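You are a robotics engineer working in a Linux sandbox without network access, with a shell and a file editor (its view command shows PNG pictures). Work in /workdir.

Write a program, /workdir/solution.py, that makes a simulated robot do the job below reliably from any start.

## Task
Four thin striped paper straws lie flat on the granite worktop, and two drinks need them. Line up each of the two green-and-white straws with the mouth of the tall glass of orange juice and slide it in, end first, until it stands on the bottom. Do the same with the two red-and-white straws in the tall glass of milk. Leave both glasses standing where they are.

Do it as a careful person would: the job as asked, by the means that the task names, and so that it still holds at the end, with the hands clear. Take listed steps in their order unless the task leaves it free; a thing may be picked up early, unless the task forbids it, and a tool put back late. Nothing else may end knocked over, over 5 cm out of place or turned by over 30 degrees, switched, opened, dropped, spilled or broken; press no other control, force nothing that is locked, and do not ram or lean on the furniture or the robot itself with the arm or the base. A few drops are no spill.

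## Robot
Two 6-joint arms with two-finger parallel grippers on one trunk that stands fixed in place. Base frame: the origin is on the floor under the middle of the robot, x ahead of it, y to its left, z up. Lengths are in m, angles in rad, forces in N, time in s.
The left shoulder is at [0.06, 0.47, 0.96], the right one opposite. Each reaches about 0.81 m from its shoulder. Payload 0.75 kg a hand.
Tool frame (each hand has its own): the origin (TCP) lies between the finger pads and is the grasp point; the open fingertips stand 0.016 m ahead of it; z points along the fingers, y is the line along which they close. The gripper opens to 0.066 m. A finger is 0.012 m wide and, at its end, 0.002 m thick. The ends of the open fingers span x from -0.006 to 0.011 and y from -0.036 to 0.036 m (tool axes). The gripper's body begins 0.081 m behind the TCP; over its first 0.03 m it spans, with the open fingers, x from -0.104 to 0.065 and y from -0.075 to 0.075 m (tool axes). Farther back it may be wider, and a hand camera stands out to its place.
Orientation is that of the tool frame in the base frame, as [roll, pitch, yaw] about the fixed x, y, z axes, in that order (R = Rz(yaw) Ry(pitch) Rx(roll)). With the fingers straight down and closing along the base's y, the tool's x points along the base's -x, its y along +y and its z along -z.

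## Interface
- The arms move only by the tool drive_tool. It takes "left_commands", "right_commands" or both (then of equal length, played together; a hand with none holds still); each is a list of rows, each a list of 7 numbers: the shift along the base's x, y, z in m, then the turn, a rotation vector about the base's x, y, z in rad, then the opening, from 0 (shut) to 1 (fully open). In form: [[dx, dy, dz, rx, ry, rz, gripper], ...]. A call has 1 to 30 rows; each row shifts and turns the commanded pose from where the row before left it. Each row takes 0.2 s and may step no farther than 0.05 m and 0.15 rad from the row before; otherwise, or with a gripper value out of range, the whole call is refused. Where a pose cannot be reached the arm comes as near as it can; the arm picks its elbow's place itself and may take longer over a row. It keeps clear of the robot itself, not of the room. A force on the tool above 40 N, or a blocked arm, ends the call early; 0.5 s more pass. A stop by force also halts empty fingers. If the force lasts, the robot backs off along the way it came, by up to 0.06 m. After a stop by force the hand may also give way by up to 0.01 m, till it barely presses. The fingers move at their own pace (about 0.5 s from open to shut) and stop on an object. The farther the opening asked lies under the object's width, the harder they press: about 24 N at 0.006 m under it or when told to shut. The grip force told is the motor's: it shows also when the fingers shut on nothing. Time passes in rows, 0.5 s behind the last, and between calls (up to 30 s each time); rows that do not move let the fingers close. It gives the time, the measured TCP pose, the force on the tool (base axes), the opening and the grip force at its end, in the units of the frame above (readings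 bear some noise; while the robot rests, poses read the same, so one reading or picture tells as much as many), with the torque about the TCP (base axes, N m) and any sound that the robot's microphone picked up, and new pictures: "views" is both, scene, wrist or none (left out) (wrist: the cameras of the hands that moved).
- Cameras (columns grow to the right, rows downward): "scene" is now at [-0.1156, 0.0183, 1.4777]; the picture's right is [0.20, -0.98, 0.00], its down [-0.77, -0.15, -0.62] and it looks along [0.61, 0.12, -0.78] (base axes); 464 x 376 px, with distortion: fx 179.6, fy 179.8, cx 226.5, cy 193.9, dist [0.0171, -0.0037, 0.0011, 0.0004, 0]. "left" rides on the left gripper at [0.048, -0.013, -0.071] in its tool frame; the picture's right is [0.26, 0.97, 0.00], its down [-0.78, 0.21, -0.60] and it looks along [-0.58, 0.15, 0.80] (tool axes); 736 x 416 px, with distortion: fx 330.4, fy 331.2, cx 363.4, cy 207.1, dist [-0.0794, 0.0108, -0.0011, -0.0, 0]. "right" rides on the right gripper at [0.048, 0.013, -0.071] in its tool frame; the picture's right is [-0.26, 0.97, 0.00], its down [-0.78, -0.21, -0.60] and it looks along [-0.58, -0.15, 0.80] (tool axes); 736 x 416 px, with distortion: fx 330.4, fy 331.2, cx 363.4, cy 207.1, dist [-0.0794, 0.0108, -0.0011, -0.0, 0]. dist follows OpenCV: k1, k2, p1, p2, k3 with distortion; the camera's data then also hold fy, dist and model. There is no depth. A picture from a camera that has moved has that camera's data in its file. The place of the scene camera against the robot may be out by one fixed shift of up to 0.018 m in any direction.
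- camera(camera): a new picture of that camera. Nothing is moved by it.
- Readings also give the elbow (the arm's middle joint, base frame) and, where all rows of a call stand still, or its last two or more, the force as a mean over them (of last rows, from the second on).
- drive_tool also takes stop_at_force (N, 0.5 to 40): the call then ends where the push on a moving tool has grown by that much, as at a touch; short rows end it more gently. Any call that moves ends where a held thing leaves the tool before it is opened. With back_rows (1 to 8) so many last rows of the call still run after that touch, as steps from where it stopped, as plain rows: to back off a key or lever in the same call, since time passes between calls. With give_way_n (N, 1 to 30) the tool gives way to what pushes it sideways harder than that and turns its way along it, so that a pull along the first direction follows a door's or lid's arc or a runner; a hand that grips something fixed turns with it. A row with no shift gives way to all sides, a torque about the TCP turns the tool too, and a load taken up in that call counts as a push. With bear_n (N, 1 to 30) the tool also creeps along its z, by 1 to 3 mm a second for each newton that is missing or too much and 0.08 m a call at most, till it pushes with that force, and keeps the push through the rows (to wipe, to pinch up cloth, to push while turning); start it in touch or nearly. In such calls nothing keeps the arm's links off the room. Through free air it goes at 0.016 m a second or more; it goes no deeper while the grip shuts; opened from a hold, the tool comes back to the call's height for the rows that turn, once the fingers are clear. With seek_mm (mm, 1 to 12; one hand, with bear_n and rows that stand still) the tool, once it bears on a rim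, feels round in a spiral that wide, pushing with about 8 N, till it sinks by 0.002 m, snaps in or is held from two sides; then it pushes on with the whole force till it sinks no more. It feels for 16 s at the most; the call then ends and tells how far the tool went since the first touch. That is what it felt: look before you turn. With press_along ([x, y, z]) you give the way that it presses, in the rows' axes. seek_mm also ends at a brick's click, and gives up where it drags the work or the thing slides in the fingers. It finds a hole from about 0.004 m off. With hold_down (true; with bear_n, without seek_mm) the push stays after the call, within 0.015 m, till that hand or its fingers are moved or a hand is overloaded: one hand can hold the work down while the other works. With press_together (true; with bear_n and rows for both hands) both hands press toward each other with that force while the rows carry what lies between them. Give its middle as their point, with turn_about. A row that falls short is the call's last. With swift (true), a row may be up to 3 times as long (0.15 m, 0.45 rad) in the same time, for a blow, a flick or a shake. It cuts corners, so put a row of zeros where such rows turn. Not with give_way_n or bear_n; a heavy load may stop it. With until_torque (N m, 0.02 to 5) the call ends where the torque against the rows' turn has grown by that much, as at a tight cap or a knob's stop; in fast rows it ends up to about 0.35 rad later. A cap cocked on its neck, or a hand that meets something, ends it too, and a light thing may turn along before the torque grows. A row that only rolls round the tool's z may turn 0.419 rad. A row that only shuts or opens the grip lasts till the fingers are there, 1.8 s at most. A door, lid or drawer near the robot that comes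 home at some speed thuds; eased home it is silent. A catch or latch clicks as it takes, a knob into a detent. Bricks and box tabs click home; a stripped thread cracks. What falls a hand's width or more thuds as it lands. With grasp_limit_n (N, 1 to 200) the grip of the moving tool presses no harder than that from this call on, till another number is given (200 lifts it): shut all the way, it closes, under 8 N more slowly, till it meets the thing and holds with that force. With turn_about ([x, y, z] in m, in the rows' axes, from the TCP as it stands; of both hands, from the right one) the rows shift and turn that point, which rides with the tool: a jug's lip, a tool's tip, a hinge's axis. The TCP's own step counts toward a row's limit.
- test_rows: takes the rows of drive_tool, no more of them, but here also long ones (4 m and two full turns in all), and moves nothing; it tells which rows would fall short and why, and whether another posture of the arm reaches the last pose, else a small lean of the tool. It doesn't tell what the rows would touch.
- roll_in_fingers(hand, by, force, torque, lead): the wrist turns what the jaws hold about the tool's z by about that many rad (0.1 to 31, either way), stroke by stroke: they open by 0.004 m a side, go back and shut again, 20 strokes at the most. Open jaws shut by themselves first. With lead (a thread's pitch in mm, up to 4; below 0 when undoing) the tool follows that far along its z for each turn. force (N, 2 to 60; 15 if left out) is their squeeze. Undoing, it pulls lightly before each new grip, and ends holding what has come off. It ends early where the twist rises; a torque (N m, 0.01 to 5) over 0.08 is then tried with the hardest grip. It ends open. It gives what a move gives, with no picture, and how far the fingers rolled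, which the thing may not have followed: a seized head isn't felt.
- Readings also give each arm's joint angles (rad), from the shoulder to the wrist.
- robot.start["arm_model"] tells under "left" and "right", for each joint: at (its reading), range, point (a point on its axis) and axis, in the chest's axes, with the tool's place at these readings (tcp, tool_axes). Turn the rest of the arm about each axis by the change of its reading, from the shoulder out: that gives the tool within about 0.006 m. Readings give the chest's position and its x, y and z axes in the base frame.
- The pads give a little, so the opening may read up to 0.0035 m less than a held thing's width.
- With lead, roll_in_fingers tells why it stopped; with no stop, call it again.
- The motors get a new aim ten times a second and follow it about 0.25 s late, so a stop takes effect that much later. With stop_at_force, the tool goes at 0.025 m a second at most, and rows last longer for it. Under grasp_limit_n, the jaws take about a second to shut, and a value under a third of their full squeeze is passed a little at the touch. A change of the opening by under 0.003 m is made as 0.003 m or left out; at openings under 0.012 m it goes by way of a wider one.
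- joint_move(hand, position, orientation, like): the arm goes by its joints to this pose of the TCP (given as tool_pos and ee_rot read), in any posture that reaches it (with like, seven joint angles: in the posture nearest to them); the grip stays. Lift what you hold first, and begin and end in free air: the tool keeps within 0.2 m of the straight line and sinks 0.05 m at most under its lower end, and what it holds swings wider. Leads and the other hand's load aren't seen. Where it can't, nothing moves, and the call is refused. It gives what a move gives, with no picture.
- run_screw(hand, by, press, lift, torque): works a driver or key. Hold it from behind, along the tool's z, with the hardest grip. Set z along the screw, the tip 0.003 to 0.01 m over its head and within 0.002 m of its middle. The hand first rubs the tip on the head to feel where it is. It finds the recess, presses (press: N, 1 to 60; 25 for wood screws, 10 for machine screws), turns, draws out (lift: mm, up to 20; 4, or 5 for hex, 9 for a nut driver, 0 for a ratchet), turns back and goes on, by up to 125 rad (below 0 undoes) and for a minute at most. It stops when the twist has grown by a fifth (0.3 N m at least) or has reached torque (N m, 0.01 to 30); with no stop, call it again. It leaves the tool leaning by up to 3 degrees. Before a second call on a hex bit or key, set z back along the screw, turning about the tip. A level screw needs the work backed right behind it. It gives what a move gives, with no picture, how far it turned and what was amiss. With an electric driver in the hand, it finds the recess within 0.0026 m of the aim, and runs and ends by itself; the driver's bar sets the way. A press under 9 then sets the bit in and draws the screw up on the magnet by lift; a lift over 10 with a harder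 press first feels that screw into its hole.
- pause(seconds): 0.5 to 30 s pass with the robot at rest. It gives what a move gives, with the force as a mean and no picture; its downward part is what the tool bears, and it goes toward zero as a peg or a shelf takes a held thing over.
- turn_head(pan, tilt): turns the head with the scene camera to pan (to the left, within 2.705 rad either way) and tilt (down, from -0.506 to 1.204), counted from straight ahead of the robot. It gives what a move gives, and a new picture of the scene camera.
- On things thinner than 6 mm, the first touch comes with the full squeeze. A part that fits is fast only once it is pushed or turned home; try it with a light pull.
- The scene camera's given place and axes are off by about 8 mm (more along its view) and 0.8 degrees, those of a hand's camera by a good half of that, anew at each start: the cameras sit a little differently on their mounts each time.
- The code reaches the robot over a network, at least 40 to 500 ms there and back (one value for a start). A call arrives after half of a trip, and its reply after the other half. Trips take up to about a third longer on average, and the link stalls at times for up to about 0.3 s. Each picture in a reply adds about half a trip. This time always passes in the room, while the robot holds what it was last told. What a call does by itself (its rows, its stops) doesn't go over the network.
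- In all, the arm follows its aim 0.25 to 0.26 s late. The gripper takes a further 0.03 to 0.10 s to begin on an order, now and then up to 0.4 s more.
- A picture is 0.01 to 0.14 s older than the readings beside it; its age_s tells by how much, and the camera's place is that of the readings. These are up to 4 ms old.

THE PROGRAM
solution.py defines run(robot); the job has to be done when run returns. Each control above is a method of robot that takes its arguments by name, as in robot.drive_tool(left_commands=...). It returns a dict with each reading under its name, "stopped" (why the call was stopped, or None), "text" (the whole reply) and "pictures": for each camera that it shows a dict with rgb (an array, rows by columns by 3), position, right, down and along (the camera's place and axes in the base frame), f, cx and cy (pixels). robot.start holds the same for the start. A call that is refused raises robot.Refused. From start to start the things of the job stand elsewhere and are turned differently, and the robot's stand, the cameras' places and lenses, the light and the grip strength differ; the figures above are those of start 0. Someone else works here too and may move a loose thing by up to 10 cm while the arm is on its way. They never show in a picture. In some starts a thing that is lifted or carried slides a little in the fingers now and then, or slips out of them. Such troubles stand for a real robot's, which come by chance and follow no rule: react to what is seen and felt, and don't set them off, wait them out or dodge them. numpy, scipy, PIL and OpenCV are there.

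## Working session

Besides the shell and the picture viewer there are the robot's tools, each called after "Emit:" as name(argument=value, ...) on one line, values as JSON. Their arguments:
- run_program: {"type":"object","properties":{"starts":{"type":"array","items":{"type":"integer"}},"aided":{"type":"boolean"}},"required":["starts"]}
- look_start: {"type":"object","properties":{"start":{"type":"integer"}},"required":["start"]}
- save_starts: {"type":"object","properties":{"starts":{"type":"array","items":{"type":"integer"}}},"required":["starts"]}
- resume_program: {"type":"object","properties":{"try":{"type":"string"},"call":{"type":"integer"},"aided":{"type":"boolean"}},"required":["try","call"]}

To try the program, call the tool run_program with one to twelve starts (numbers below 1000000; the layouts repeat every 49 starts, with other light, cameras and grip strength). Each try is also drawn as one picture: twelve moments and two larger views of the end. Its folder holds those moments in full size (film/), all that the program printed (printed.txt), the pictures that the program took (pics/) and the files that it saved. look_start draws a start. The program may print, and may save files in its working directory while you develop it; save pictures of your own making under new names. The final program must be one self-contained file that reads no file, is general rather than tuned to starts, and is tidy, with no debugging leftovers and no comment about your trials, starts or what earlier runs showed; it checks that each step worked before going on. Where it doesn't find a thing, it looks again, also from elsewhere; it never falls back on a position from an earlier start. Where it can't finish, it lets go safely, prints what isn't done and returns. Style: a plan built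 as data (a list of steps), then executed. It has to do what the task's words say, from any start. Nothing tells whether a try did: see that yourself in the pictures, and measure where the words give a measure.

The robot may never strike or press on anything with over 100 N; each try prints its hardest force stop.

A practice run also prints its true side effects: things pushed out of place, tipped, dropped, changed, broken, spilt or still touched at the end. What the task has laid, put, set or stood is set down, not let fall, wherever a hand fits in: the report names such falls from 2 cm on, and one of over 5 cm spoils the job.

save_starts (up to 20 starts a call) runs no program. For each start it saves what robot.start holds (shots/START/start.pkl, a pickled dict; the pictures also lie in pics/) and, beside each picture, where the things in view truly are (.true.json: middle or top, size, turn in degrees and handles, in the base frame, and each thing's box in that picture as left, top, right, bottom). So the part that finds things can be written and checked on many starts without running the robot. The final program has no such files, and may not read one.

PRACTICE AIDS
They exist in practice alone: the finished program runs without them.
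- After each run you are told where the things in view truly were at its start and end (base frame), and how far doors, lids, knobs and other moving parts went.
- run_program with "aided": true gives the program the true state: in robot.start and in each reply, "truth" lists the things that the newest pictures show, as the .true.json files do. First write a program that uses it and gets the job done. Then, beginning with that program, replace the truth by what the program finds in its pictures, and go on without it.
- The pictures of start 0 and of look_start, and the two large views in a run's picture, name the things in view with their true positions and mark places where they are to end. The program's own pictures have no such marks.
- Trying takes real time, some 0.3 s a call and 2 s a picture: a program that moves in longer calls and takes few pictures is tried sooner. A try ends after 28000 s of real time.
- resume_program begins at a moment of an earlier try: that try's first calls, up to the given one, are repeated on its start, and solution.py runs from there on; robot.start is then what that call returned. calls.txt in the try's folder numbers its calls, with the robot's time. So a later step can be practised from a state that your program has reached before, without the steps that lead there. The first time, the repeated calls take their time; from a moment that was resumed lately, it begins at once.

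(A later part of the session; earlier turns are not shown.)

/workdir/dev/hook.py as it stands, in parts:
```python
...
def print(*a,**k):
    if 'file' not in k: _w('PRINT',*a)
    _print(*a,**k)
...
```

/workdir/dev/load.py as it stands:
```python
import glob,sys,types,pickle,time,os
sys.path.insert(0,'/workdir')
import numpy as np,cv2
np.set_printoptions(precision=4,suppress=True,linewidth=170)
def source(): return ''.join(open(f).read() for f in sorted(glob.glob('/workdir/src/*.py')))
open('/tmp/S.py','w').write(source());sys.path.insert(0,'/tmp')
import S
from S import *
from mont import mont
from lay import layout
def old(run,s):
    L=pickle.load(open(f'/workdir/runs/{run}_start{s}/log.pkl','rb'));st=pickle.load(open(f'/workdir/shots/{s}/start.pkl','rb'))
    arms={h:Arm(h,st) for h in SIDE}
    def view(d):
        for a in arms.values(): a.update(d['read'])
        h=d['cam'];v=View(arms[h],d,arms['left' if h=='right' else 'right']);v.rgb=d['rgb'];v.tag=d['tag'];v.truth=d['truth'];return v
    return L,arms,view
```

```bash
cd /workdir && cat src/c_views.py src/d_find.py
```

```text
# ---------------------------------------------------------------- pictures and the map

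MAP_CORNER, MAP_SIZE, CELL = np.array([0.15, -0.66]), (520, 900), 0.0015


def camera_pose(picture):
    axes = np.array([picture["right"], picture["down"], picture["along"]], float).T
    return np.array(picture["position"], float), Rotation.from_matrix(axes).as_matrix()


def map_points(cells, height=TOP):
    """Points of the base frame for map cells (row, column)."""
    flat = MAP_CORNER + CELL * np.asarray(cells, float)
    return np.concatenate([flat, np.full(flat.shape[:-1] + (1,), height)], -1)


def map_lookup(layer, points):
    cells = np.round((points[..., :2] - MAP_CORNER) / CELL).astype(int)
    return layer[np.clip(cells[..., 0], 0, MAP_SIZE[0] - 1), np.clip(cells[..., 1], 0, MAP_SIZE[1] - 1)]


@functools.lru_cache
def map_layer(height):
    """Points of the base frame for all map cells."""
    return np.float32(map_points(np.moveaxis(np.indices(MAP_SIZE), 0, -1), height))


def blur(image, sigma):
    return cv2.GaussianBlur(image, (0, 0), sigma)


def disc(radius):
    return cv2.getStructuringElement(cv2.MORPH_ELLIPSE, (2 * int(radius) + 1,) * 2)


def sample(image, pixels):
    """Values of a picture at pixel positions (..., 2); zero outside it."""
    flat = np.ascontiguousarray(pixels, np.float32).reshape(-1, pixels.shape[-2], 2)
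    values = [cv2.remap(image, flat[i:i + 30000], None, cv2.INTER_LINEAR)
              for i in range(0, len(flat), 30000)]
    return np.concatenate(values).reshape(pixels.shape[:-1])


def roughness(shade, fine, coarse, window):
    """Local median of the detail between two scales, in thousandths."""
    detail = np.abs(blur(shade, fine) - blur(shade, coarse))
    return cv2.medianBlur(np.uint8(np.minimum(detail * 1000, 255)), window)


def peak_offset(grid, i, j):
    """Where between the cells the peak at (i, j) lies."""
    if not (0 < i < grid.shape[0] - 1 and 0 < j < grid.shape[1] - 1):
        return np.zeros(2)
    return np.array([0.5 * (a - c) / (a - 2 * b + c - 1e-9)
                     for a, b, c in (grid[i - 1:i + 2, j], grid[i, j - 1:j + 2])])


class Lens:
    def __init__(self, picture):
        self.focal = np.array([picture["f"], picture.get("fy", picture["f"])])
        self.centre = np.array([picture["cx"], picture["cy"]])
        self.distortion = np.array(picture.get("dist", np.zeros(5)), float)
        self.size = picture["rgb"].shape[1::-1]
        # A coarse grid of unit rays, one for each square of 4 x 4 pixels.
        pixels = np.stack(np.meshgrid(*(np.arange(1.5, size, 4) for size in self.size)), -1)
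        flat = cv2.undistortPoints(((pixels - self.centre) / self.focal).reshape(-1, 1, 2),
                                   np.eye(3), self.distortion).reshape(pixels.shape)
        self.rays = unit(np.concatenate([flat, np.ones_like(flat[..., :1])], -1))

    def pixels(self, points):
        """Pixel positions of points in the camera's frame."""
        depth = np.maximum(points[..., 2], 1e-4)
        x, y = points[..., 0] / depth, points[..., 1] / depth
        k1, k2, p1, p2 = self.distortion[:4].tolist()
        square = np.minimum(x * x + y * y, 4)
        scale = 1 + square * (k1 + k2 * square)
        bent = np.stack([x * scale + 2 * p1 * x * y + p2 * (square + 2 * x * x),
                         y * scale + 2 * p2 * x * y + p1 * (square + 2 * y * y)], -1)
        bent *= self.focal
        bent += self.centre
        return np.clip(bent, -1e4, 1e4)


class Shot:
    """Where a hand's camera stood for a picture, and the grain of the granite that it saw."""

    def __init__(self, arm, picture):
        self.arm = arm
        eye, eye_axes = camera_pose(picture)
        tool_axes = eye_axes @ arm.mount[1].T
        self.read_joints = inverse(arm.hand, eye - tool_axes @ arm.mount[0], tool_axes)
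        self.eye, self.axes = arm.camera(self.read_joints)
        self.covered = self.grain = None

    def rays_to(self, cells):
        return unit((map_points(cells) - self.eye) @ self.axes)

    def hits(self, rays):
        """Where rays meet the worktop, and how that moves with the camera's pose."""
        rays = rays @ self.axes.T
        spans = rays * ((TOP - self.eye[2]) / rays[:, 2:])
        by_shift = np.eye(3)[:2] - (rays[:, :2] / rays[:, 2:])[:, :, None] * UP
        by_turn = np.cross(spans[:, None, :], by_shift)
        return (self.eye + spans)[:, :2], np.concatenate([by_shift, by_turn], -1)


class View:
    """A picture of a hand's camera: its shot, and what each pixel looks like."""

    def __init__(self, arm, picture, other_arm):
        self.shot, self.lens = Shot(arm, picture), arm.lens
        centres, radii = other_arm.balls(other_arm.joints, other_arm.opening)
        towards = (centres - self.eye) @ self.shot.axes
        tangent = np.sqrt(np.maximum((towards ** 2).sum(1) - radii ** 2, 0))
        hidden = arm.finger_mask(arm.opening) | (self.lens.rays @ towards.T > tangent).any(-1)
        self.clear = cv2.resize(np.float32(~hidden), self.lens.size, interpolation=cv2.INTER_LINEAR)

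        colour = picture["rgb"].astype(np.float32) + 8
        self.shade = np.log(colour.mean(2))
        grain, speckle = (roughness(self.shade, *scale) for scale in ((1.0, 4.0, 15), (0.8, 1.6, 7)))
        light = cv2.medianBlur(picture["rgb"].max(2), 11)
        grainy = (grain > 14) & (light > 0.4 * np.percentile(light, 90)) & (self.clear > 0.5)
        grey = np.median(colour[grainy] if grainy.sum() > 500 else colour.reshape(-1, 3), axis=0)
        red, green, blue = np.moveaxis(colour / grey, -1, 0)
        tint = blur(np.abs(np.log(red / blue)), 3.0)
        self.granite = cv2.erode(np.uint8(grainy & (tint < 0.16)), disc(3))
        self.looks = {
            "green": green - np.maximum(red, blue),
            "red": red - green - 2 * np.maximum(green - blue, 0),
            "juice": np.uint8((green > 1.35 * blue) & (red > 1.05 * green) & (red > 0.6)),
            "milk": np.uint8((speckle < 8) & (green > 0.7) & (tint < 0.3)),
            "rim": np.clip(cv2.morphologyEx(self.shade, cv2.MORPH_BLACKHAT, disc(4)), 0, 0.9)}

    @property
    def eye(self):
        return self.shot.eye

    def pixels(self, points):
        eye, axes = (part.astype(points.dtype) for part in (self.eye, self.shot.axes))
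        return self.lens.pixels((points - eye) @ axes)

    def sees(self, points):
        return sample(self.clear, self.pixels(points))

    def without(self, straw, colour):
        """This view with a known straw blanked out."""
        points, rest = along(straw, 100), np.ones_like(self.clear)
        radii = 0.5 + self.lens.focal[0] * STRAW_RADIUS / np.linalg.norm(points - self.eye, axis=1)
        for pixel, radius in zip(self.pixels(points), radii):
            cv2.circle(rest, np.round(pixel).astype(int).tolist(), round(radius), 0.0, -1)
        view = copy.copy(self)
        view.clear, view.looks = self.clear * rest, {colour: self.looks[colour] * rest}
        return view

    def flatten(self):
        """Lay the granite's grain out on the map, as the shot's pose has it."""
        points = map_layer(TOP)
        pixels, spans = self.pixels(points), points - np.float32(self.eye)
        footprint = np.einsum("ijk,ijk->ij", spans, spans) / (self.eye[2] - TOP) / self.lens.focal[0]
        covered = np.float32((sample(self.granite, pixels) > 0) & (footprint < 0.004))
        shade = sample(blur(self.shade, 0.7), pixels) * covered
        fine, coarse = (blur(shade, s) / (blur(covered, s) + 1e-6) for s in (0.8, 5.0))
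        self.shot.covered, self.shot.grain = np.uint8(covered), (fine - coarse) * covered


def match_grain(first, second, reach, half=11):
    """Rays of two shots to the same patches of granite, searched within `reach` cells."""
    whole = cv2.erode(first.covered, np.ones((2 * half - 3,) * 2)) * second.covered
    edge = half + reach
    cells = np.argwhere(whole[edge:-edge:12, edge:-edge:12]) * 12 + edge
    found = []
    for i, j in cells[::len(cells) // 80 + 1]:
        fit = cv2.matchTemplate(second.grain[i - edge:i + edge + 1, j - edge:j + edge + 1],
                                first.grain[i - half:i + half + 1, j - half:j + half + 1],
                                cv2.TM_CCOEFF_NORMED)
        u, v = np.unravel_index(fit.argmax(), fit.shape)
        if fit[u, v] > 0.55 and min(u, v) > 0 and max(u, v) < 2 * reach:
            du, dv = peak_offset(fit, u, v)
            found.append((i, j, i + u + du - reach, j + v + dv - reach))
    if len(found) < 8:
        return None
    found = np.array(found)
    warp, agree = cv2.findHomography(found[:, :2], found[:, 2:], cv2.RANSAC, 1.3)
    if warp is None or agree.sum() < 8:
        return None
    found = found[agree.ravel() > 0]
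    return first.rays_to(found[:, :2]), second.rays_to(found[:, 2:])


class Worktop:
    """Ties the shots together by the granite, which also calibrates the arms."""

    POSE_SPREAD = np.array([0.0012] * 3 + [0.004] * 3)
    LATER_SHOTS = 20

    def __init__(self, arms, views):
        self.arms, self.survey = arms, [view.shot for view in views]
        self.shots = list(self.survey)
        for reach in (40, 8, 3):
            for view in views:
                view.flatten()
            self.ties = self.tie(itertools.combinations(self.survey, 2), reach)
            self.adjust()
        if len({shot for tie in self.ties for shot in tie[:2]}) < 0.7 * len(views):
            raise Trouble("the pictures of the worktop do not fit together")
        for view in views:
            view.flatten()
        total = sum(shot.grain for shot in self.survey)
        bare = np.zeros(MAP_SIZE, np.uint8)
        for shot in self.survey:
            rest = total - shot.grain
            energy = blur(shot.grain ** 2, 3.0) * blur(rest ** 2, 3.0)
            bare |= blur(shot.grain * rest, 3.0) > 0.7 * np.sqrt(energy + 1e-6)
        bare = cv2.morphologyEx(bare, cv2.MORPH_OPEN, disc(0.006 / CELL))
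        bare = cv2.morphologyEx(bare, cv2.MORPH_CLOSE, disc(0.012 / CELL))
        # Distance from each cell to what is not bare granite, and to what of that is behind the edge.
        self.room = cv2.distanceTransform(bare, cv2.DIST_L2, 5) * CELL
        before_edge = 1 - np.maximum.accumulate(bare, axis=0)
        self.to_clutter = cv2.distanceTransform(bare | before_edge, cv2.DIST_L2, 5) * CELL

    @staticmethod
    def tie(pairs, reach):
        matches = [(first, second, match_grain(first, second, reach)) for first, second in pairs]
        return [(first, second, *rays) for first, second, rays in matches if rays]

    def add(self, view):
        view.flatten()
        self.shots = self.survey + (self.shots[len(self.survey):] + [view.shot])[-self.LATER_SHOTS:]
        self.ties = [tie for tie in self.ties if tie[0] in self.shots]
        self.ties += self.tie([(view.shot, known) for known in self.survey], 8)
        view.shot.covered = view.shot.grain = None
        self.adjust()

    def adjust(self):
        """Least squares for all camera poses and both arms' errors."""
        poses = 6 * len(self.shots)
        slot = {shot: np.arange(6 * i, 6 * i + 6) for i, shot in enumerate(self.shots)}
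        slot.update({arm: poses + np.arange(15 * i, 15 * i + 15) for i, arm in enumerate(self.arms)})
        for _ in range(4):
            normal, gradient = np.zeros((poses + 30,) * 2), np.zeros(poses + 30)

            def include(owners, slope, miss):
                index = np.concatenate([slot[owner] for owner in owners])
                normal[np.ix_(index, index)] += slope.T @ slope
                gradient[index] += slope.T @ miss

            for arm in self.arms:
                include([arm], np.diag(1 / arm.ERROR_SPREAD), arm.errors / arm.ERROR_SPREAD)
                own = [shot for shot in self.shots if shot.arm is arm]
                misses = np.array([self.pose_misses(arm, own, arm.errors + step)
                                   for step in np.vstack([np.zeros(15), 1e-5 * np.eye(15)])])
                for i, shot in enumerate(own):
                    slope = np.c_[np.eye(6), (misses[1:, i] - misses[0, i]).T / 1e-5]
                    include([shot, arm], slope / self.POSE_SPREAD[:, None],
                            misses[0, i] / self.POSE_SPREAD)
            for first, second, rays, other_rays in self.ties:
                (spots, slope), (others, other_slope) = first.hits(rays), second.hits(other_rays)
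                miss = spots - others
                weight = 1 / (0.001 * (1 + (miss ** 2).sum(1, keepdims=True) / 0.001 ** 2) ** 0.25)
                slope = np.concatenate([slope, -other_slope], -1) * weight[:, :, None]
                include([first, second], slope.reshape(-1, 12), (miss * weight).ravel())

            step = -np.linalg.solve(normal, gradient)
            for arm in self.arms:
                arm.errors = arm.errors + step[slot[arm]]
            for shot in self.shots:
                shot.eye = shot.eye + step[slot[shot][:3]]
                shot.axes = turn(step[slot[shot][3:]]) @ shot.axes

    @staticmethod
    def pose_misses(arm, shots, errors):
        eyes, axes = arm.camera(np.array([shot.read_joints for shot in shots]), errors)
        return np.c_[np.array([shot.eye for shot in shots]) - eyes,
                     turn_between(axes, np.array([shot.axes for shot in shots]))]


# ---------------------------------------------------------------- finding things

def find_glass(views, drink, near=None):
    """Middle of the mouth of the glass with this drink, or None.  The rim shows as a dark ring."""
    off_rim = np.hypot(*(np.indices((57, 57)) - 28)) * CELL - RIM_RADIUS
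    ring, flanks = np.exp(-(off_rim / 0.0015) ** 2), np.exp(-((abs(off_rim) - 0.005) / 0.002) ** 2)
    ring, flanks = ring / ring.sum(), flanks / flanks.sum()
    dark, seen = 0, 0
    for view in views:
        pixels = view.pixels(map_layer(RIM))
        clear = sample(view.clear, pixels)
        dark, seen = dark + sample(view.looks["rim"], pixels) * clear, seen + clear
    score = cv2.filter2D(dark, -1, ring - flanks) / np.sqrt(cv2.filter2D(seen, -1, ring) + 0.5)
    if near is not None:
        score[np.linalg.norm(map_layer(RIM) - near, axis=-1) > 0.13] = 0
    peaks = np.argwhere((score == cv2.dilate(score, disc(8))) & (score > 0.05))
    body = np.concatenate([0.017 * heading(np.arange(8) * np.pi / 4) + UP * height
                           for height in np.linspace(BOTTOM + 0.01, LEVEL - 0.005, 3)])
    for i, j in sorted(peaks, key=lambda cell: -score[tuple(cell)])[:12]:
        mouth = map_points(np.array([i, j]) + peak_offset(score, i, j), RIM)
        # Less evidence is asked for where the glass is known to have stood.
        known = near is not None and np.linalg.norm(mouth - near) < 0.006
        least_score, least_fill = (0.05, 0.15) if known else (0.11, 0.35)
        points = mouth - RIM * UP + body
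        clear = np.array([view.sees(points) for view in views])
        filled = np.array([sample(view.looks[drink], view.pixels(points)) for view in views])
        if score[i, j] > least_score and clear.sum() > 8 and np.average(filled, None, clear) > least_fill:
            return mouth
    return None


def straw_evidence(view, colour, ends, above=0.0):
    """How straws with these ends (..., 2, 3) fit a view.

    Gives, for each stripe's length of them, whether it is in sight and whether it stands out
    in this colour, and for each straw how well the stripes keep their known pitch.
    """
    axis = unit(ends[..., 1:, :] - ends[..., :1, :])
    lengths = (np.arange(88) + 0.5) * STRAW_LENGTH / 88
    points = ends[..., :1, :] + lengths[:, None] * axis
    across = STRAW_RADIUS * unit(np.cross(axis, view.eye - ends[..., :1, :]))
    face = view.pixels(points + np.cross(across, axis))
    edge = view.pixels(points + np.cross(across, axis) + across) - face

    def per_stripe(values):
        return values.reshape(values.shape[:-1] + (22, 4)).mean(-1)

    inner, other_inner, outer, other_outer = (
        per_stripe(sample(view.looks[colour], face + k * edge)) for k in (0.5, -0.5, 2.0, -2.0))
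    contrast = (inner + other_inner) / 2 - np.maximum(outer, other_outer)
    clear = sample(view.clear, face) * (points[..., 2] > above)
    shade = sample(view.shade, face)
    ripple = (shade - np.repeat(per_stripe(shade), 4, -1)) * clear
    ripple /= np.repeat(np.sqrt(per_stripe(ripple ** 2) + 0.05 ** 2), 4, -1)
    stripes = np.abs((ripple * np.exp(2j * np.pi * lengths / STRIPE_PITCH)).mean(-1)) * np.sqrt(2)
    return per_stripe(clear), contrast / (np.abs(contrast) + 0.05), stripes


def straw_score(views, colour, ends, above=0.0, doubt=0.15):
    total = 0
    for view in views:
        clear, coloured, stripes = straw_evidence(view, colour, ends, above)
        total = total + (clear * (coloured - doubt)).mean(-1) + 0.5 * stripes
    return total


def straw_shown(views, colour, ends, above=0.0):
    """The share of this straw that the views bear out, and the share that they deny."""
    clear, coloured, _ = (np.array(part) for part in
                          zip(*(straw_evidence(view, colour, ends, above) for view in views)))
    shown = ((clear > 0.7) & (coloured > 0.35)).any(0)
    return shown.mean(), ((clear > 0.7).any(0) & ~shown).mean()


def best_fit(score, guesses, rounds=14):
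    """Improve on the best of the guesses by mixing them (differential evolution)."""
    random = np.random.default_rng(1)
    scores = np.concatenate([score(guesses[i:i + 500]) for i in range(0, len(guesses), 500)])
    for _ in range(rounds):
        best = np.argsort(-scores)[:24]
        guesses, scores = guesses[best], scores[best]
        base, first, second = guesses[random.integers(0, [[8], [24], [24]], (3, 120))]
        mixed = base + random.uniform(0.1, 1.0, (120, 1)) * (first - second)
        mixed += 0.15 * guesses.std(0) * random.standard_normal(mixed.shape)
        guesses, scores = np.vstack([guesses, mixed]), np.r_[scores, score(mixed)]
    return guesses[scores.argmax()]


def scatter(middle, spread, count):
    return middle + spread * np.random.default_rng(0).standard_normal((count, len(middle)))


def lying_ends(x, y, yaw, height=TOP + STRAW_RADIUS):
    middle = np.stack([x, y, height + 0 * x], -1)[..., None, :]
    return middle + np.array([[-0.5], [0.5]]) * STRAW_LENGTH * heading(yaw)[..., None, :]


def refine_lying(views, colour, ends):
    """The straw on the worktop that fits the views best near these ends, or None."""
    views = [view for view in views if view.sees(along(ends, 10)).mean() > 0.15]
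    if not views:
        return None
    middle, axis = ends.mean(0), unit(ends[1] - ends[0])
    yaw = np.arctan2(axis[1], axis[0])

    def place(fit):
        shift, aside, swing = np.moveaxis(fit, -1, 0)
        return lying_ends(middle[0] + shift * axis[0] - aside * axis[1],
                          middle[1] + shift * axis[1] + aside * axis[0], yaw + swing)

    fit = best_fit(lambda fit: straw_score(views, colour, place(fit)) - 0.3 * np.abs(fit[:, 0]),
                   scatter(np.zeros(3), [0.015, 0.002, 0.02], 300), rounds=7)
    shown, denied = straw_shown(views, colour, place(fit))
    striped = max(straw_evidence(view, colour, place(fit))[2] for view in views)
    return place(fit) if shown > 0.3 and denied < 0.45 * shown and striped > 0.35 * shown else None


def find_lying(views, colour):
    """Ends of all straws of this colour that lie on the worktop in these views."""
    points = map_layer(TOP + STRAW_RADIUS)
    ridge, seen = 0, 0
    for view in views:
        pixels = view.pixels(points)
        clear = sample(view.clear, pixels)
        coloured = blur(sample(view.looks[colour], pixels) * clear, 1.5)
        thin = cv2.morphologyEx(np.maximum(coloured, 0), cv2.MORPH_TOPHAT, disc(6))
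        ridge, seen = ridge + np.minimum(thin, 0.12), seen + clear
    ridge = ridge / (seen + 0.2)
    spots, weights = points[ridge > 0.03], ridge[ridge > 0.03]
    straws = []
    for _ in range(5):
        if len(spots) < 60:
            break
        ends = strongest_bar(spots, weights)
        straw = refine_lying(views, colour, ends)
        if straw is not None and not any(same_straw(straw, known) for known in straws):
            straws.append(straw)
        rest = distance_to_segment(spots, ends if straw is None else straw) > 0.008
        spots, weights = spots[rest], weights[rest]
    return straws


def strongest_bar(spots, weights):
    """Ends of the straw-sized bar that covers most of the weighted spots."""
    best, step = (0, None), np.array([STRAW_LENGTH / 33, 0.002])
    for yaw in np.radians(np.arange(180)):
        axes = about(2, yaw)[:2, :2]
        flat = spots[:, :2] @ axes
        low = flat.min(0) - 17 * step
        cells = ((flat - low) / step).astype(int)
        grid = np.zeros(cells.max(0) + 18, np.float32)
        np.add.at(grid, tuple(cells.T), weights)
        grid = cv2.boxFilter(grid, -1, (3, 33), normalize=False, borderType=cv2.BORDER_CONSTANT)
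        if grid.max() > best[0]:
            cell = np.array(np.unravel_index(grid.argmax(), grid.shape))
            best = grid.max(), lying_ends(*(axes @ (low + (cell + 0.5) * step)), yaw)
    return best[1]


def same_straw(ends, other):
    return distance_to_segment(along(ends, 9), other)[2:-2].max() < 0.008


def find_held(views, colour, pose, expected, above=0.0):
    """Ends (tool frame; the gripped end first) of the straw in the fingers, or None."""
    axis = unit(expected[1] - expected[0])
    pitch = np.arctan2(axis[2], -axis[0])
    stub = (GRIP - expected[0]) @ axis

    def place(fit):
        stub, pitch, depth, aside, skew = np.moveaxis(fit, -1, 0)
        axis = unit(np.stack([-np.cos(pitch), skew, np.sin(pitch)], -1))
        middle = GRIP + np.stack([depth * np.sin(pitch), aside, depth * np.cos(pitch)], -1)
        lengths = np.stack([-stub, STRAW_LENGTH - stub], -1)[..., None]
        return middle[..., None, :] + lengths * axis[..., None, :]

    middle = np.array([stub, pitch, 0, 0, 0])

    def score(fit):
        prior = (((fit - middle) / [0.03, 0.5, 0.006, 0.004, 0.05]) ** 2).sum(1)
        return straw_score(views, colour, pose[0] + place(fit) @ pose[1].T, above, 0.3) - 0.02 * prior

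    fit = best_fit(score, np.vstack([scatter(middle, [0.005, 0.05, 0.003, 0.0015, 0.012], 1500),
                                     scatter(middle, [0.02, 0.4, 0.004, 0.0015, 0.012], 3500)]), 20)
    shown, denied = straw_shown(views, colour, pose[0] + place(fit) @ pose[1].T, above)
    return place(fit) if shown > 0.35 and denied < 0.5 * shown else None


def find_standing(views, colour, mouth, most):
    """Ends (the foot first) of up to `most` straws of this colour that stand in the glass."""
    def place(fit):
        foot = mouth + np.concatenate([fit[..., :2], BOTTOM - RIM + fit[..., 4:]], -1)
        crossing = mouth + np.concatenate([fit[..., 2:4], 0 * fit[..., 4:]], -1)
        return np.stack([foot, foot + STRAW_LENGTH * unit(crossing - foot)], -2)

    def score(fit):
        radii = np.stack([np.hypot(fit[:, 0], fit[:, 1]), np.hypot(fit[:, 2], fit[:, 3])])
        amiss = np.maximum(radii - BORE_RADIUS, 0).sum(0) + np.maximum(-0.005 - fit[:, 4], 0)
        return straw_score(views, colour, place(fit), OVER_DRINK, 0.3) - 40 * amiss - np.abs(fit[:, 4])

    random = np.random.default_rng(2)
    feet = BORE_RADIUS * np.sqrt(random.uniform(size=(5000, 1))) * heading(random.uniform(0, 7, 5000))
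    leans = random.uniform(0.022, BORE_RADIUS, (5000, 1)) * heading(random.uniform(0, 7, 5000))
    guesses = np.c_[feet[:, :2], leans[:, :2], random.exponential(0.005, 5000)]
    straws = []
    for _ in range(most):
        ends = place(best_fit(score, guesses, 20))
        shown, denied = straw_shown(views, colour, ends, OVER_DRINK)
        if shown < 0.3 or denied > 0.4 * shown or ends[0, 2] > BOTTOM + 0.02:
            break
        straws.append(ends)
        views = [view.without(ends, colour) for view in views]
    return straws
```

```bash
cd /workdir && cat dev/hook.py dev/rp.py dev/ed.py dev/t23.py; ls runs | tail -30; nproc
```

```text
# ======== development hook ========
import pickle as _pk, traceback as _tb, time as _tm
_LOG=open('dev.txt','w');_EV=[];_ST={'t':0,'truth':None,'n':0}
def _w(*a):
    with np.printoptions(precision=4,suppress=True,linewidth=250): print('%6.1f'%_ST['t'],*a,file=_LOG,flush=True)
class _Robot:
    def __init__(s,r): s._r=r;s.start=r.start;s.Refused=r.Refused;s.keep('start',{},r.start)
    def keep(s,name,kw,rep):
        d={k:v for k,v in rep.items() if k!='pictures'};d['pictures']={c:{k:v for k,v in p.items() if k!='rgb'} for c,p in (rep.get('pictures') or {}).items()}
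        _EV.append((name,kw,d));_ST['t']=rep.get('t',_ST['t']);_ST['n']=len(_EV)-1
        if rep.get('truth'): _ST['truth']=rep['truth']
        tx=rep.get('text','')
        extra=[l for l in tx.split('\n') if not l.startswith(('t:','left','right','chest','head'))]
        if name=='drive_tool' and (rep.get('stopped') or extra): _w('   REPLY',rep.get('stopped'),extra)
    def __getattr__(s,name):
        f=getattr(s._r,name)
        def g(**kw):
            rep=f(**kw);s.keep(name,kw,rep);return rep
        return g
def _wrap(owner,name,after=None,before=None):
    f=owner[name] if isinstance(owner,dict) else getattr(owner,name)
    def g(*a,**k):
        if before: before(*a,**k)
        r=f(*a,**k)
        if after: after(r,*a,**k)
        return r
    if isinstance(owner,dict): owner[name]=g
    else: setattr(owner,name,g)
def _sent(r,job,arm,poses,*a,**k):
    p,R=arm.pose()
    _w('   #%d'%_ST['n'],arm.hand[0],'p',p,'lag',((arm.read[0]-arm.sent[0])*1e3).round(1),np.degrees(turn_between(arm.sent[1],arm.read[1])).round(1),'F %.0f'%arm.upward_force,'op %.1f/%.1f/%.1f'%(arm.asked_opening*1e3,arm.opening*1e3,arm.squeeze),'' if arm.load is None else 'foot %s'%(p+R@arm.load[1]).round(4),'q',arm.joints.round(2))
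_wrap(Job,'send',_sent)
def _nudged(r,job,arm,p,R):
    pt=GRIP if arm.load is None else arm.load[1];n,A=arm.pose();_w('        miss',((n+A@pt-p-R@pt)*1e3).round(1),np.degrees(turn_between(R,A)).round(1))
_wrap(Job,'nudge',_nudged)
def _pic(v,job,arm):
    wt=job.scene.worktop;e,A=arm.camera(v.shot.read_joints)
    _w('   #%d PIC'%_ST['n'],arm.hand,'ties',wt and sum(t[0] is v.shot for t in wt.ties),'off',((v.eye-e)*1e3).round(1),np.degrees(turn_between(A,v.shot.axes)).round(2));v.n=_ST['n'];_LAST[:]=[v];_CALLS.append(('pic',_vs([v]),(),{},None))
    if wt:
        for t in _ST['truth'] or []:
            if t['name']=='paper straw' and (t['centre'][2]>.905): _w('        TRUE',t)
_wrap(Job,'picture',_pic)
for _n in [n for n in vars(Job) if n in 'survey pick_up pinch lay_down line_up enter slide_down let_go check_standing withdraw recover look_at park feel_down look_around inspect_glass give_up close_on_straw'.split()]:
    _wrap(Job,_n,(lambda n:lambda r,*a,**k:r is not None and n=='feel_down' and _w('  touch at',r))(_n),(lambda n:lambda job,*a,**k:_w(n.upper(),[x for x in a if isinstance(x,(str,int))]))(_n))
_wrap(Job,'survey',lambda r,job:_w(job.scene.glasses,job.scene.lying,[(np.degrees(a.errors[:6]).round(1),(a.errors[6:9]*1e3).round(1)) for a in job.arms]))
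_CALLS=[];_LAST=[]
def _vs(views): return [(v.n,v.shot.arm.hand,v.eye,v.shot.axes,v.shot.arm.errors) for v in views]
def _rec(n):
    def after(r,views,*a,**k):
        _CALLS.append((n,_vs(views),a,k,r));_w('  ',n,[v.n for v in views],a[0],'->',None if r is None else np.array(r).round(4).tolist())
    return after
for _n in ('find_glass','find_held','find_standing','find_lying'): _wrap(globals(),_n,_rec(_n))
_wrap(Job,'sight_straw',lambda r,job,g,p,R,s:(_w('   sight',((r[2]-s)*1e3).round(1).tolist(),'shift',((r[0]-p)*1e3).round(1)),_CALLS.append(('sight',_vs(_LAST),(job.load_colour,s),{},r[2]))))
_wrap(Scene,'best_grasp',lambda g,*a,**k:_w('   grasp',g and (g.arm.hand,round(g.cost,2),g.pose[0],g.pose[1][:,2],g.load.round(4).tolist())))
_wrap(Job,'line_up',lambda r,job,*a:_w('   way cost',job.way.cost,'feet',(job.way.feet-job.scene.glasses[DRINKS[a[0]]]).round(4).tolist(),'leans',job.way.leans.round(2).tolist(),'pointing',job.way.pointing))
_run=run;_print=print
def print(*a,**k):
    if 'file' not in k: _w('PRINT',*a)
    _print(*a,**k)
def run(robot):
    try: _run(_Robot(robot))
    except Exception: _w(_tb.format_exc());raise
    finally: _w('END cpu',_tm.process_time(),__import__('resource').getrusage(0)[:3]);_pk.dump((_EV,_CALLS),open('log.pkl','wb'))
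"""replay helper: views of a run by dev call number"""
from load import *
import json
from PIL import Image
class Run:
    def __init__(s,name):
        s.d='/workdir/runs/'+name;s.EV,s.CALLS=pickle.load(open(s.d+'/log.pkl','rb'))
        files=[f for f in sorted(glob.glob(s.d+'/pics/*.png'),key=lambda f:int(os.path.basename(f).split('_')[0])) if not os.path.basename(f).startswith('000')]
        cams=[i for i,e in enumerate(s.EV) if i and e[2].get('pictures')]
        s.file=dict(zip(cams,files))
        st=dict(s.EV[0][2]);st['pictures']={c:dict(p,rgb=np.array(Image.open(s.d+'/pics/000_%s.png'%c).convert('RGB'))) for c,p in st['pictures'].items()}
        s.start=st;s.arms={h:Arm(h,st) for h in SIDE}
        s.poses={}
        for c in s.CALLS:
            for n,h,e,A,err in c[1]: s.poses.setdefault(n,(h,e,A,err))
    def rgb(s,n): return np.array(Image.open(s.file[n]).convert('RGB'))
    def reading(s,n):
        return next(s.EV[i][2] for i in range(n,-1,-1) if 'left_tool_pos' in s.EV[i][2])
    def view(s,n,pose=None):
        h=list(s.EV[n][2]['pictures'])[0];p=dict(s.EV[n][2]['pictures'][h],rgb=s.rgb(n))
        for a in s.arms.values():
            a.update(s.reading(n))
            near=[k for k in s.poses if s.poses[k][0]==a.hand]
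            if near: a.errors=s.poses[min(near,key=lambda k:abs(k-n))][3]
        s.arms[h].load=np.zeros((2,3)) if s.arms[h].opening<.007 else None
        v=View(s.arms[h],p,s.arms['left' if h=='right' else 'right']);v.rgb=p['rgb'];v.n=n
        if pose is None and n in s.poses: pose=s.poses[n]
        if pose is not None: v.shot.eye,v.shot.axes=pose[1:3]
        return v
    def call(s,name,n):
        c=next(c for c in s.CALLS if c[0]==name and c[1][-1][0]==n)
        return [s.view(x[0],x[1:]) for x in c[1]],c[2],c[3],c[4]
def draw(v,things,scale=1):
    im=cv2.resize(v.rgb,None,fx=scale,fy=scale,interpolation=cv2.INTER_CUBIC)
    for pts,col in things:
        for p in v.pixels(np.asarray(pts)): cv2.circle(im,tuple(np.int32((p+.5)*scale)),2,col,-1)
    return im
def save(ims,name='/tmp/o.png',cols=2):
    ims=list(ims)
    while len(ims)%cols and len(ims)>1: ims.append(ims[0]*0)
    Image.fromarray(np.vstack([np.hstack(ims[i:i+cols]) for i in range(0,len(ims),cols)])).save(name)
def sub(f,a,b,n=1):
    f='/workdir/src/'+f;s=open(f).read();assert s.count(a)>=1,(f,a);assert n==0 or s.count(a)==n,(f,a,s.count(a));open(f,'w').write(s.replace(a,b))
def between(f,a,b,new):
    f='/workdir/src/'+f;s=open(f).read();i=s.index(a);j=s.index(b,i+1) if b else len(s);open(f,'w').write(s[:i]+new+s[j:])
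from rp import *
R=Run(sys.argv[1]);ims=[]
for c in R.CALLS:
    if c[0]=='sight' and int(sys.argv[2])<=c[1][0][0]<=int(sys.argv[3]):
        v=R.view(c[1][0][0],c[1][0][1:]);im=draw(v,[(along(c[4],12),(255,0,255))]);cv2.putText(im,str(v.n),(5,20),0,.7,(255,255,0),2);ims.append(im)
save(ims[:8])
022_start5
023_start0
023_start1
023_start18
023_start21
023_start22
023_start27
023_start28
023_start31
023_start40
023_start44
023_start5
023_start8
024_start1
024_start21
024_start22
024_start28
024_start31
024_start40
024_start5
024_start8
025_start28
025_start40
025_start8
026_start21
026_start28
026_start31
026_start40
026_start5
026_start8
2
```

```bash
cd /workdir && grep -n "PRINT\|REPLY" runs/024_start31/dev.txt | cut -c1-420 | head -20; echo; grep -n "PRINT\|REPLY" runs/024_start1/dev.txt | cut -c1-420 | head -30
```

```text
325: 206.8    REPLY stopped in row 1 (right hand): the held thing left the tool; the commanded pose is now the measured one ['stopped in row 1 (right hand): the held thing left the tool; the commanded pose is now the measured one']
326: 206.8 PRINT stand red straw 1 in the milk: the right arm stopped: stopped in row 1 (right hand): the held thing left the tool; the commanded pose is now the measured one
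408: 257.3 PRINT stand red straw 1 in the milk: the straw did not come up with the fingers
471: 291.3 PRINT stand red straw 1 in the milk: the right arm stopped: out of reach
643: 386.0 PRINT stand red straw 2 in the milk: the straw did not come up with the fingers
705: 417.6 PRINT stand red straw 2 in the milk: the straw did not come up with the fingers
757: 444.4 PRINT stand red straw 2 in the milk: the straw did not come up with the fingers
827: 485.0 PRINT stand red straw 2 in the milk: the straw did not come up with the fingers
877: 510.5 PRINT stand red straw 2 in the milk: the straw did not come up with the fingers
939: 542.5 PRINT stand red straw 2 in the milk: the straw did not come up with the fingers
999: 572.2 PRINT stand red straw 2 in the milk: the straw did not come up with the fingers
1005: 574.2 PRINT not done: stand red straw 2 in the milk
1118: 647.9 PRINT see both red straws in the milk: the fingers missed the straw
1131: 659.6 PRINT see both red straws in the milk: the right arm stopped: out of reach
1228: 735.5 PRINT see both red straws in the milk: the fingers missed the straw
1316: 796.3 PRINT see both red straws in the milk: the straw did not come up with the fingers
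1354: 826.6 PRINT see both red straws in the milk: the straw is not where it was
1367: 833.9 PRINT see both red straws in the milk: the right arm stopped: out of reach
1387: 845.2    REPLY stopped in row 24 (right hand): the arm was blocked; the commanded pose is now the measured one ['stops so far: 1', 'stopped in row 24 (right hand): the arm was blocked; the commanded pose is now the measured one']
1388: 845.2 PRINT see both red straws in the milk: the right arm stopped: stopped in row 24 (right hand): the arm was blocked; the commanded pose is now the measured one

315: 231.5 PRINT stand red straw 1 in the milk: the straw is not where it was
340: 244.0 PRINT stand red straw 1 in the milk: the straw is not where it was
367: 258.6 PRINT stand red straw 1 in the milk: the straw is not where it was
394: 272.4 PRINT stand red straw 1 in the milk: the straw is not where it was
419: 285.4 PRINT stand red straw 1 in the milk: the straw is not where it was
448: 300.6 PRINT stand red straw 1 in the milk: the straw is not where it was
451: 303.4 PRINT stand red straw 1 in the milk: the right arm stopped: out of reach
474: 315.6 PRINT stand red straw 1 in the milk: the straw is not where it was
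480: 318.6 PRINT not done: stand red straw 1 in the milk
503: 330.2 PRINT stand red straw 2 in the milk: the straw is not where it was
532: 346.9 PRINT stand red straw 2 in the milk: the straw is not where it was
561: 363.5 PRINT stand red straw 2 in the milk: the straw is not where it was
588: 378.4 PRINT stand red straw 2 in the milk: the straw is not where it was
615: 393.1 PRINT stand red straw 2 in the milk: the straw is not where it was
644: 409.3 PRINT stand red straw 2 in the milk: the straw is not where it was
673: 426.3 PRINT stand red straw 2 in the milk: the straw is not where it was
676: 429.1 PRINT stand red straw 2 in the milk: the right arm stopped: out of reach
678: 429.1 PRINT not done: stand red straw 2 in the milk
728: 461.2 PRINT see both red straws in the milk: the straw is not where it was
767: 489.7 PRINT see both red straws in the milk: the straw is not where it was
810: 518.6 PRINT see both red straws in the milk: the straw is not where it was
813: 521.4 PRINT see both red straws in the milk: the right arm stopped: out of reach
852: 550.5 PRINT see both red straws in the milk: the straw is not where it was
893: 579.5 PRINT see both red straws in the milk: the straw is not where it was
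930: 607.4 PRINT see both red straws in the milk: the straw is not where it was
971: 635.9 PRINT see both red straws in the milk: the straw is not where it was
977: 638.9 PRINT not done: see both red straws in the milk
```

```bash
cd /workdir && cat dev/t33.py dev/closings.py; grep -h "REPLY" runs/02[3-6]*/dev.txt | sed 's/[0-9.]\+/N/g' | cut -c1-300 | sort | uniq -c | sort -rn | head -20
```

```text
import sys,glob,re
for d in sorted(glob.glob('/workdir/runs/%s_start*'%sys.argv[1])):
    print(d.split('/')[-1])
    L=open(d+'/dev.txt').read().split('\n');out=None
    for l in L:
        if 'FEEL_DOWN' in l and out is None: out=[];la=None
        r=re.search(r'#(\d+) (\w) p \[(.*?)\] lag \[(.*?)\].*F (\S+) op ([\d.]+)/([\d.]+)/([\d.]+)',l)
        if r and out is not None:
            z=float(r[3].split()[2]);lag=float(r[4].split()[2])
            out.append(('<%s>'%r[6] if r[6]!=la else '')+'%.1f/%.0f/%s'%((z-.9)*1e3,lag,r[5]));la=r[6]
        if ('PRINT' in l or 'LINE_UP' in l) and out: print('   ',' '.join(out[:24]),'...',out[-3]);out=None
import re,sys,glob
for f in sorted(glob.glob('/workdir/runs/%s_start%s/dev.txt'%(sys.argv[1],sys.argv[2] if len(sys.argv)>2 else '*'))):
    L=open(f).read().split('\n');print(f.split('/')[-2]);cnt=0
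    for i,l in enumerate(L):
        if 'CLOSE_ON_STRAW' in l:
            cnt+=1
            if cnt>int(sys.argv[3] if len(sys.argv)>3 else 99): break
            t=[x for x in L[i-4:i] if 'touch at' in x];out=[];z=None;last=None;end=''
            y=[re.search(r'op ([\d.]+)/([\d.]+)/([\d.]+)',m) for m in L[i-5:i]];y=[(float(r[2]),r[3]) for r in y if r];y=y[-1] if y else None
            for m in L[i+1:]:
                if 'PRINT' in m: end=m.split(':',1)[1][:40]
                if ' #' not in m and 'miss' not in m or 'PRINT' in m: break
                r=re.search(r'#(\d+) (\w) p \[(.*?)\].*F (\S+) op ([\d.]+)/([\d.]+)/([\d.]+)',m)
                if r and float(r[5])>=10: y=float(r[6]),r[7]
                if r and float(r[5])<10:
                    if z and float(r[3].split()[2])>float(z[2])+.003 and '^' not in out: out.append('^')
                    a=float(r[5]);pre=''
                    if y: pre='[%.1f%s>%.1f]'%(y[0],'' if float(y[1])<.5 else '/'+y[1],2*(y[0]+round((a+12)/2-y[0]))-12);y=None
                    out.append(('%s:'%r[5] if r[5]!=last else '')+pre+'%s/%s'%(r[6],r[7]));z=z or (r[1],r[2],r[3].split()[2],r[4]);last=r[5]
            if z: print('  ',' '.join(z),'T%.1f'%(1e3*float(t[-1].split()[-1])) if t else '',' '.join(out[:14]),end)
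      7  N    REPLY None ['stops so far: N']
      6  N    REPLY stopped in row N (right hand): the held thing left the tool; the commanded pose is now the measured one ['stopped in row N (right hand): the held thing left the tool; the commanded pose is now the measured one']
      3  N    REPLY stopped in row N (left hand): the held thing left the tool; the commanded pose is now the measured one ['stopped in row N (left hand): the held thing left the tool; the commanded pose is now the measured one']
      1  N    REPLY stopped in row N (right hand): the arm was blocked; the commanded pose is now the measured one ['stops so far: N', 'stopped in row N (right hand): the arm was blocked; the commanded pose is now the measured one']
      1   N    REPLY None ['heard: thud']
```

```bash
cd /workdir && python - <<'E'
import pickle
for r in ['024_start31','024_start1','026_start28']:
    EV,C=pickle.load(open('runs/%s/log.pkl'%r,'rb'))
    for i,(n,kw,d) in enumerate(EV):
        if 'out of reach' in d.get('text',''):
            print(r,i,len(list(kw.values())[0]),[l for l in d['text'].split('\n') if 'out of reach' in l])
E
sed -n 436,475p runs/024_start31/dev.txt | cut -c1-230
```

```text
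024_start31 227 21 ['right hand out of reach, approached as far as the arm can: row 6 (row 6: the arm is stretched; short by 0.029 m and 0.122 rad)']
024_start31 538 9 ['right hand out of reach, approached as far as the arm can: row 9 (row 9: the arm is stretched; short by 0.011 m and 0.035 rad)']
024_start31 660 11 ['right hand out of reach, approached as far as the arm can: row 2 (row 2: the arm is stretched; short by 0.009 m and 0.017 rad)']
024_start31 666 9 ['right hand out of reach, approached as far as the arm can: row 1 (row 1: joint 3, 5 at its end (1 is at the shoulder); short by 0.019 m and 0.07 rad)']
024_start31 667 9 ['right hand out of reach, approached as far as the arm can: row 1 (row 1: joint 3, 5 at its end (1 is at the shoulder); short by 0.018 m and 0.07 rad)']
024_start31 668 9 ['right hand out of reach, approached as far as the arm can: row 1 (row 1: joint 3, 5 at its end (1 is at the shoulder); short by 0.018 m and 0.07 rad)']
024_start31 669 9 ['right hand out of reach, approached as far as the arm can: row 1 (row 1: joint 3, 5 at its end (1 is at the shoulder); short by 0.018 m and 0.07 rad)']
024_start31 670 9 ['right hand out of reach, approached as far as the arm can: row 1 (row 1: joint 3, 5 at its end (1 is at the shoulder); short by 0.019 m and 0.07 rad)']
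024_start31 671 9 ['right hand out of reach, approached as far as the arm can: row 1 (row 1: joint 3, 5 at its end (1 is at the shoulder); short by 0.018 m and 0.07 rad)']
024_start31 672 9 ['right hand out of reach, approached as far as the arm can: row 1 (row 1: joint 3, 5 at its end (1 is at the shoulder); short by 0.019 m and 0.07 rad)']
024_start1 193 2 ['right hand out of reach, approached as far as the arm can: row 2 (row 2: the arm is stretched; short by 0.009 m and 0.0 rad)']
024_start1 269 2 ['right hand out of reach, approached as far as the arm can: row 2 (row 2: the arm is stretched; short by 0.009 m and 0.0 rad)']
024_start1 315 2 ['right hand out of reach, approached as far as the arm can: row 2 (row 2: the arm is stretched; short by 0.005 m and 0.0 rad)']
026_start28 116 1 ["left hand out of reach, approached as far as the arm can: row 1 (row 1: the arm can't take that pose from this posture; short by 0.0 m and 0.052 rad)"]
 271.9    sight [[-0.1, 0.4, 0.0], [-0.2, 0.3, 0.0]] shift [-0.1  0.4  0. ]
 273.1    #209 r p [ 0.5158 -0.1649  0.9337] lag [-1.5  2.2 -4.5] [-2.4  2.7 -0.2] F 4 op 26.0/25.9/0.1  q [ 0.59  0.75  0.84  0.    1.55 -1.87]
 273.1         miss [-1.7  1.   5.6] [ 0.4 -0.2 -0.3]
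 273.1 FEEL_DOWN []
 273.9    #210 r p [ 0.5174 -0.166   0.9332] lag [-1.6  2.  -0.9] [-2.1  2.2 -0.5] F -3 op 26.0/25.9/0.0  q [ 0.59  0.75  0.84 -0.    1.55 -1.87]
 273.9         miss [-0.  -0.2  3.6] [ 0.3 -0.5 -0.3]
 274.7    #211 r p [ 0.5178 -0.1659  0.9341] lag [-1.3  1.9  4. ] [-1.7  1.7 -0.4] F -2 op 26.0/25.9/0.1  q [ 0.59  0.75  0.84 -0.    1.55 -1.88]
 274.7         miss [ 0.4 -0.   4.9] [ 0.3 -0.6  0.1]
 275.5    #212 r p [ 0.5179 -0.1665  0.9307] lag [-0.9  1.1  4.6] [-1.8  1.8 -0.3] F -4 op 26.0/25.9/0.0  q [ 0.59  0.76  0.82  0.    1.56 -1.88]
 275.5         miss [ 0.4 -0.7  0.6] [-0.   0.2  0.1]
 276.3    #213 r p [ 0.5188 -0.166   0.9279] lag [0.3 0.9 5.8] [-1.8  1.8 -0.2] F 6 op 26.0/25.9/0.1  q [ 0.59  0.77  0.82 -0.    1.55 -1.88]
 276.3         miss [ 1.2 -0.2  1.2] [ 0.  -0.   0.1]
 277.2    #214 r p [ 0.5181 -0.1665  0.9219] lag [0.8 0.2 3.8] [-1.8  2.  -0.1] F 5 op 26.0/25.9/0.1  q [ 0.59  0.77  0.84  0.    1.53 -1.88]
 277.2         miss [ 0.5 -0.7 -2. ] [-0.   0.2  0.1]
 278.1    #215 r p [ 0.5178 -0.1661  0.9178] lag [ 1.  -0.1  3.7] [-1.9  2.  -0.2] F 4 op 26.0/25.9/0.1  q [ 0.59  0.76  0.86 -0.    1.52 -1.88]
 278.1         miss [ 0.2 -0.3 -0.1] [-0.  0. -0.]
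 278.9    #216 r p [ 0.5175 -0.1662  0.9149] lag [ 0.9 -0.6  4.8] [-1.9  2.  -0.2] F 12 op 26.0/25.5/0.0  q [ 0.59  0.76  0.87 -0.    1.51 -1.88]
 278.9         miss [-0.1 -0.4  1.1] [-0.   0.  -0.1]
 279.7    #217 r p [ 0.5177 -0.1657  0.9148] lag [ 1.1 -0.4  8.7] [-1.8  1.8 -0.3] F 14 op 26.0/26.6/2.0  q [ 0.59  0.76  0.88 -0.    1.5  -1.87]
 279.7         miss [0.2 0.2 3.9] [ 0.1 -0.3 -0.1]
 280.6    #218 r p [ 0.5175 -0.1658  0.9149] lag [ 0.9 -0.5  3.7] [-1.8  1.8 -0.3] F 4 op 26.0/26.2/1.4  q [ 0.59  0.76  0.88 -0.    1.5  -1.87]
 280.6   touch at -0.0011935296578962085
 281.6    #219 r p [ 0.5173 -0.166   0.9149] lag [ 0.7 -0.7  3.7] [-1.9  1.8 -0.5] F 8 op 12.0/12.6/1.3  q [ 0.59  0.76  0.88 -0.    1.5  -1.87]
 281.6 CLOSE_ON_STRAW []
 282.6    #220 r p [ 0.5172 -0.1661  0.9149] lag [ 0.6 -0.8  3.7] [-2.   1.9 -0.4] F 2 op 5.6/5.6/0.8  q [ 0.59  0.76  0.88 -0.    1.5  -1.87]
 283.6    #221 r p [ 0.5175 -0.1656  0.9151] lag [ 0.9 -0.3  3.9] [-1.9  1.8 -0.4] F 1 op 12.0/11.5/0.1  q [ 0.59  0.76  0.87 -0.    1.5  -1.87]
 284.6    #222 r p [ 0.5175 -0.1656  0.915 ] lag [ 0.9 -0.3  3.8] [-1.9  1.8 -0.5] F 7 op 5.5/5.6/0.3  q [ 0.59  0.76  0.87 -0.    1.5  -1.87]
 285.5    #223 r p [ 0.5177 -0.1653  0.9151] lag [1.1 0.  3.9] [-1.9  1.7 -0.5] F 4 op 12.0/11.2/0.1  q [ 0.59  0.76  0.88 -0.    1.5  -1.87]
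 286.5    #224 r p [ 0.5176 -0.1655  0.915 ] lag [ 1.  -0.2  3.8] [-1.9  1.7 -0.5] F 12 op 5.4/5.3/2.6  q [ 0.59  0.76  0.88 -0.    1.5  -1.87]
 287.4    #225 r p [ 0.5162 -0.1662  0.9317] lag [-0.4 -1.  -4.5] [-2.4  2.2 -0.4] F -6 op 5.4/5.3/2.0  q [ 0.59  0.76  0.82 -0.01  1.57 -1.87]
 287.4         miss [-1.5 -0.9 -8.3] [-0.5  0.6  0.1]
 288.5    #226 r p [ 0.5184 -0.1646  1.    ] lag [1.8 0.8 3.8] [-1.9  1.7 -0.2] F -8 op 5.4/5.3/2.1 foot [ 0.3818 -0.0554  0.9861] q [ 0.59  0.83  0.45 -0.    1.85 -1.88]
 288.5         miss [1.8 1.1 7.9] [ 0.5 -0.6  0.3]
 288.5 LINE_UP ['red']
 288.5 PARK []
 291.3 PRINT stand red straw 1 in the milk: the right arm stopped: out of reach
 291.3 RECOVER []
 291.3 PICK_UP ['red']
 291.3 LINE_UP ['red']
 291.3 PARK []
```

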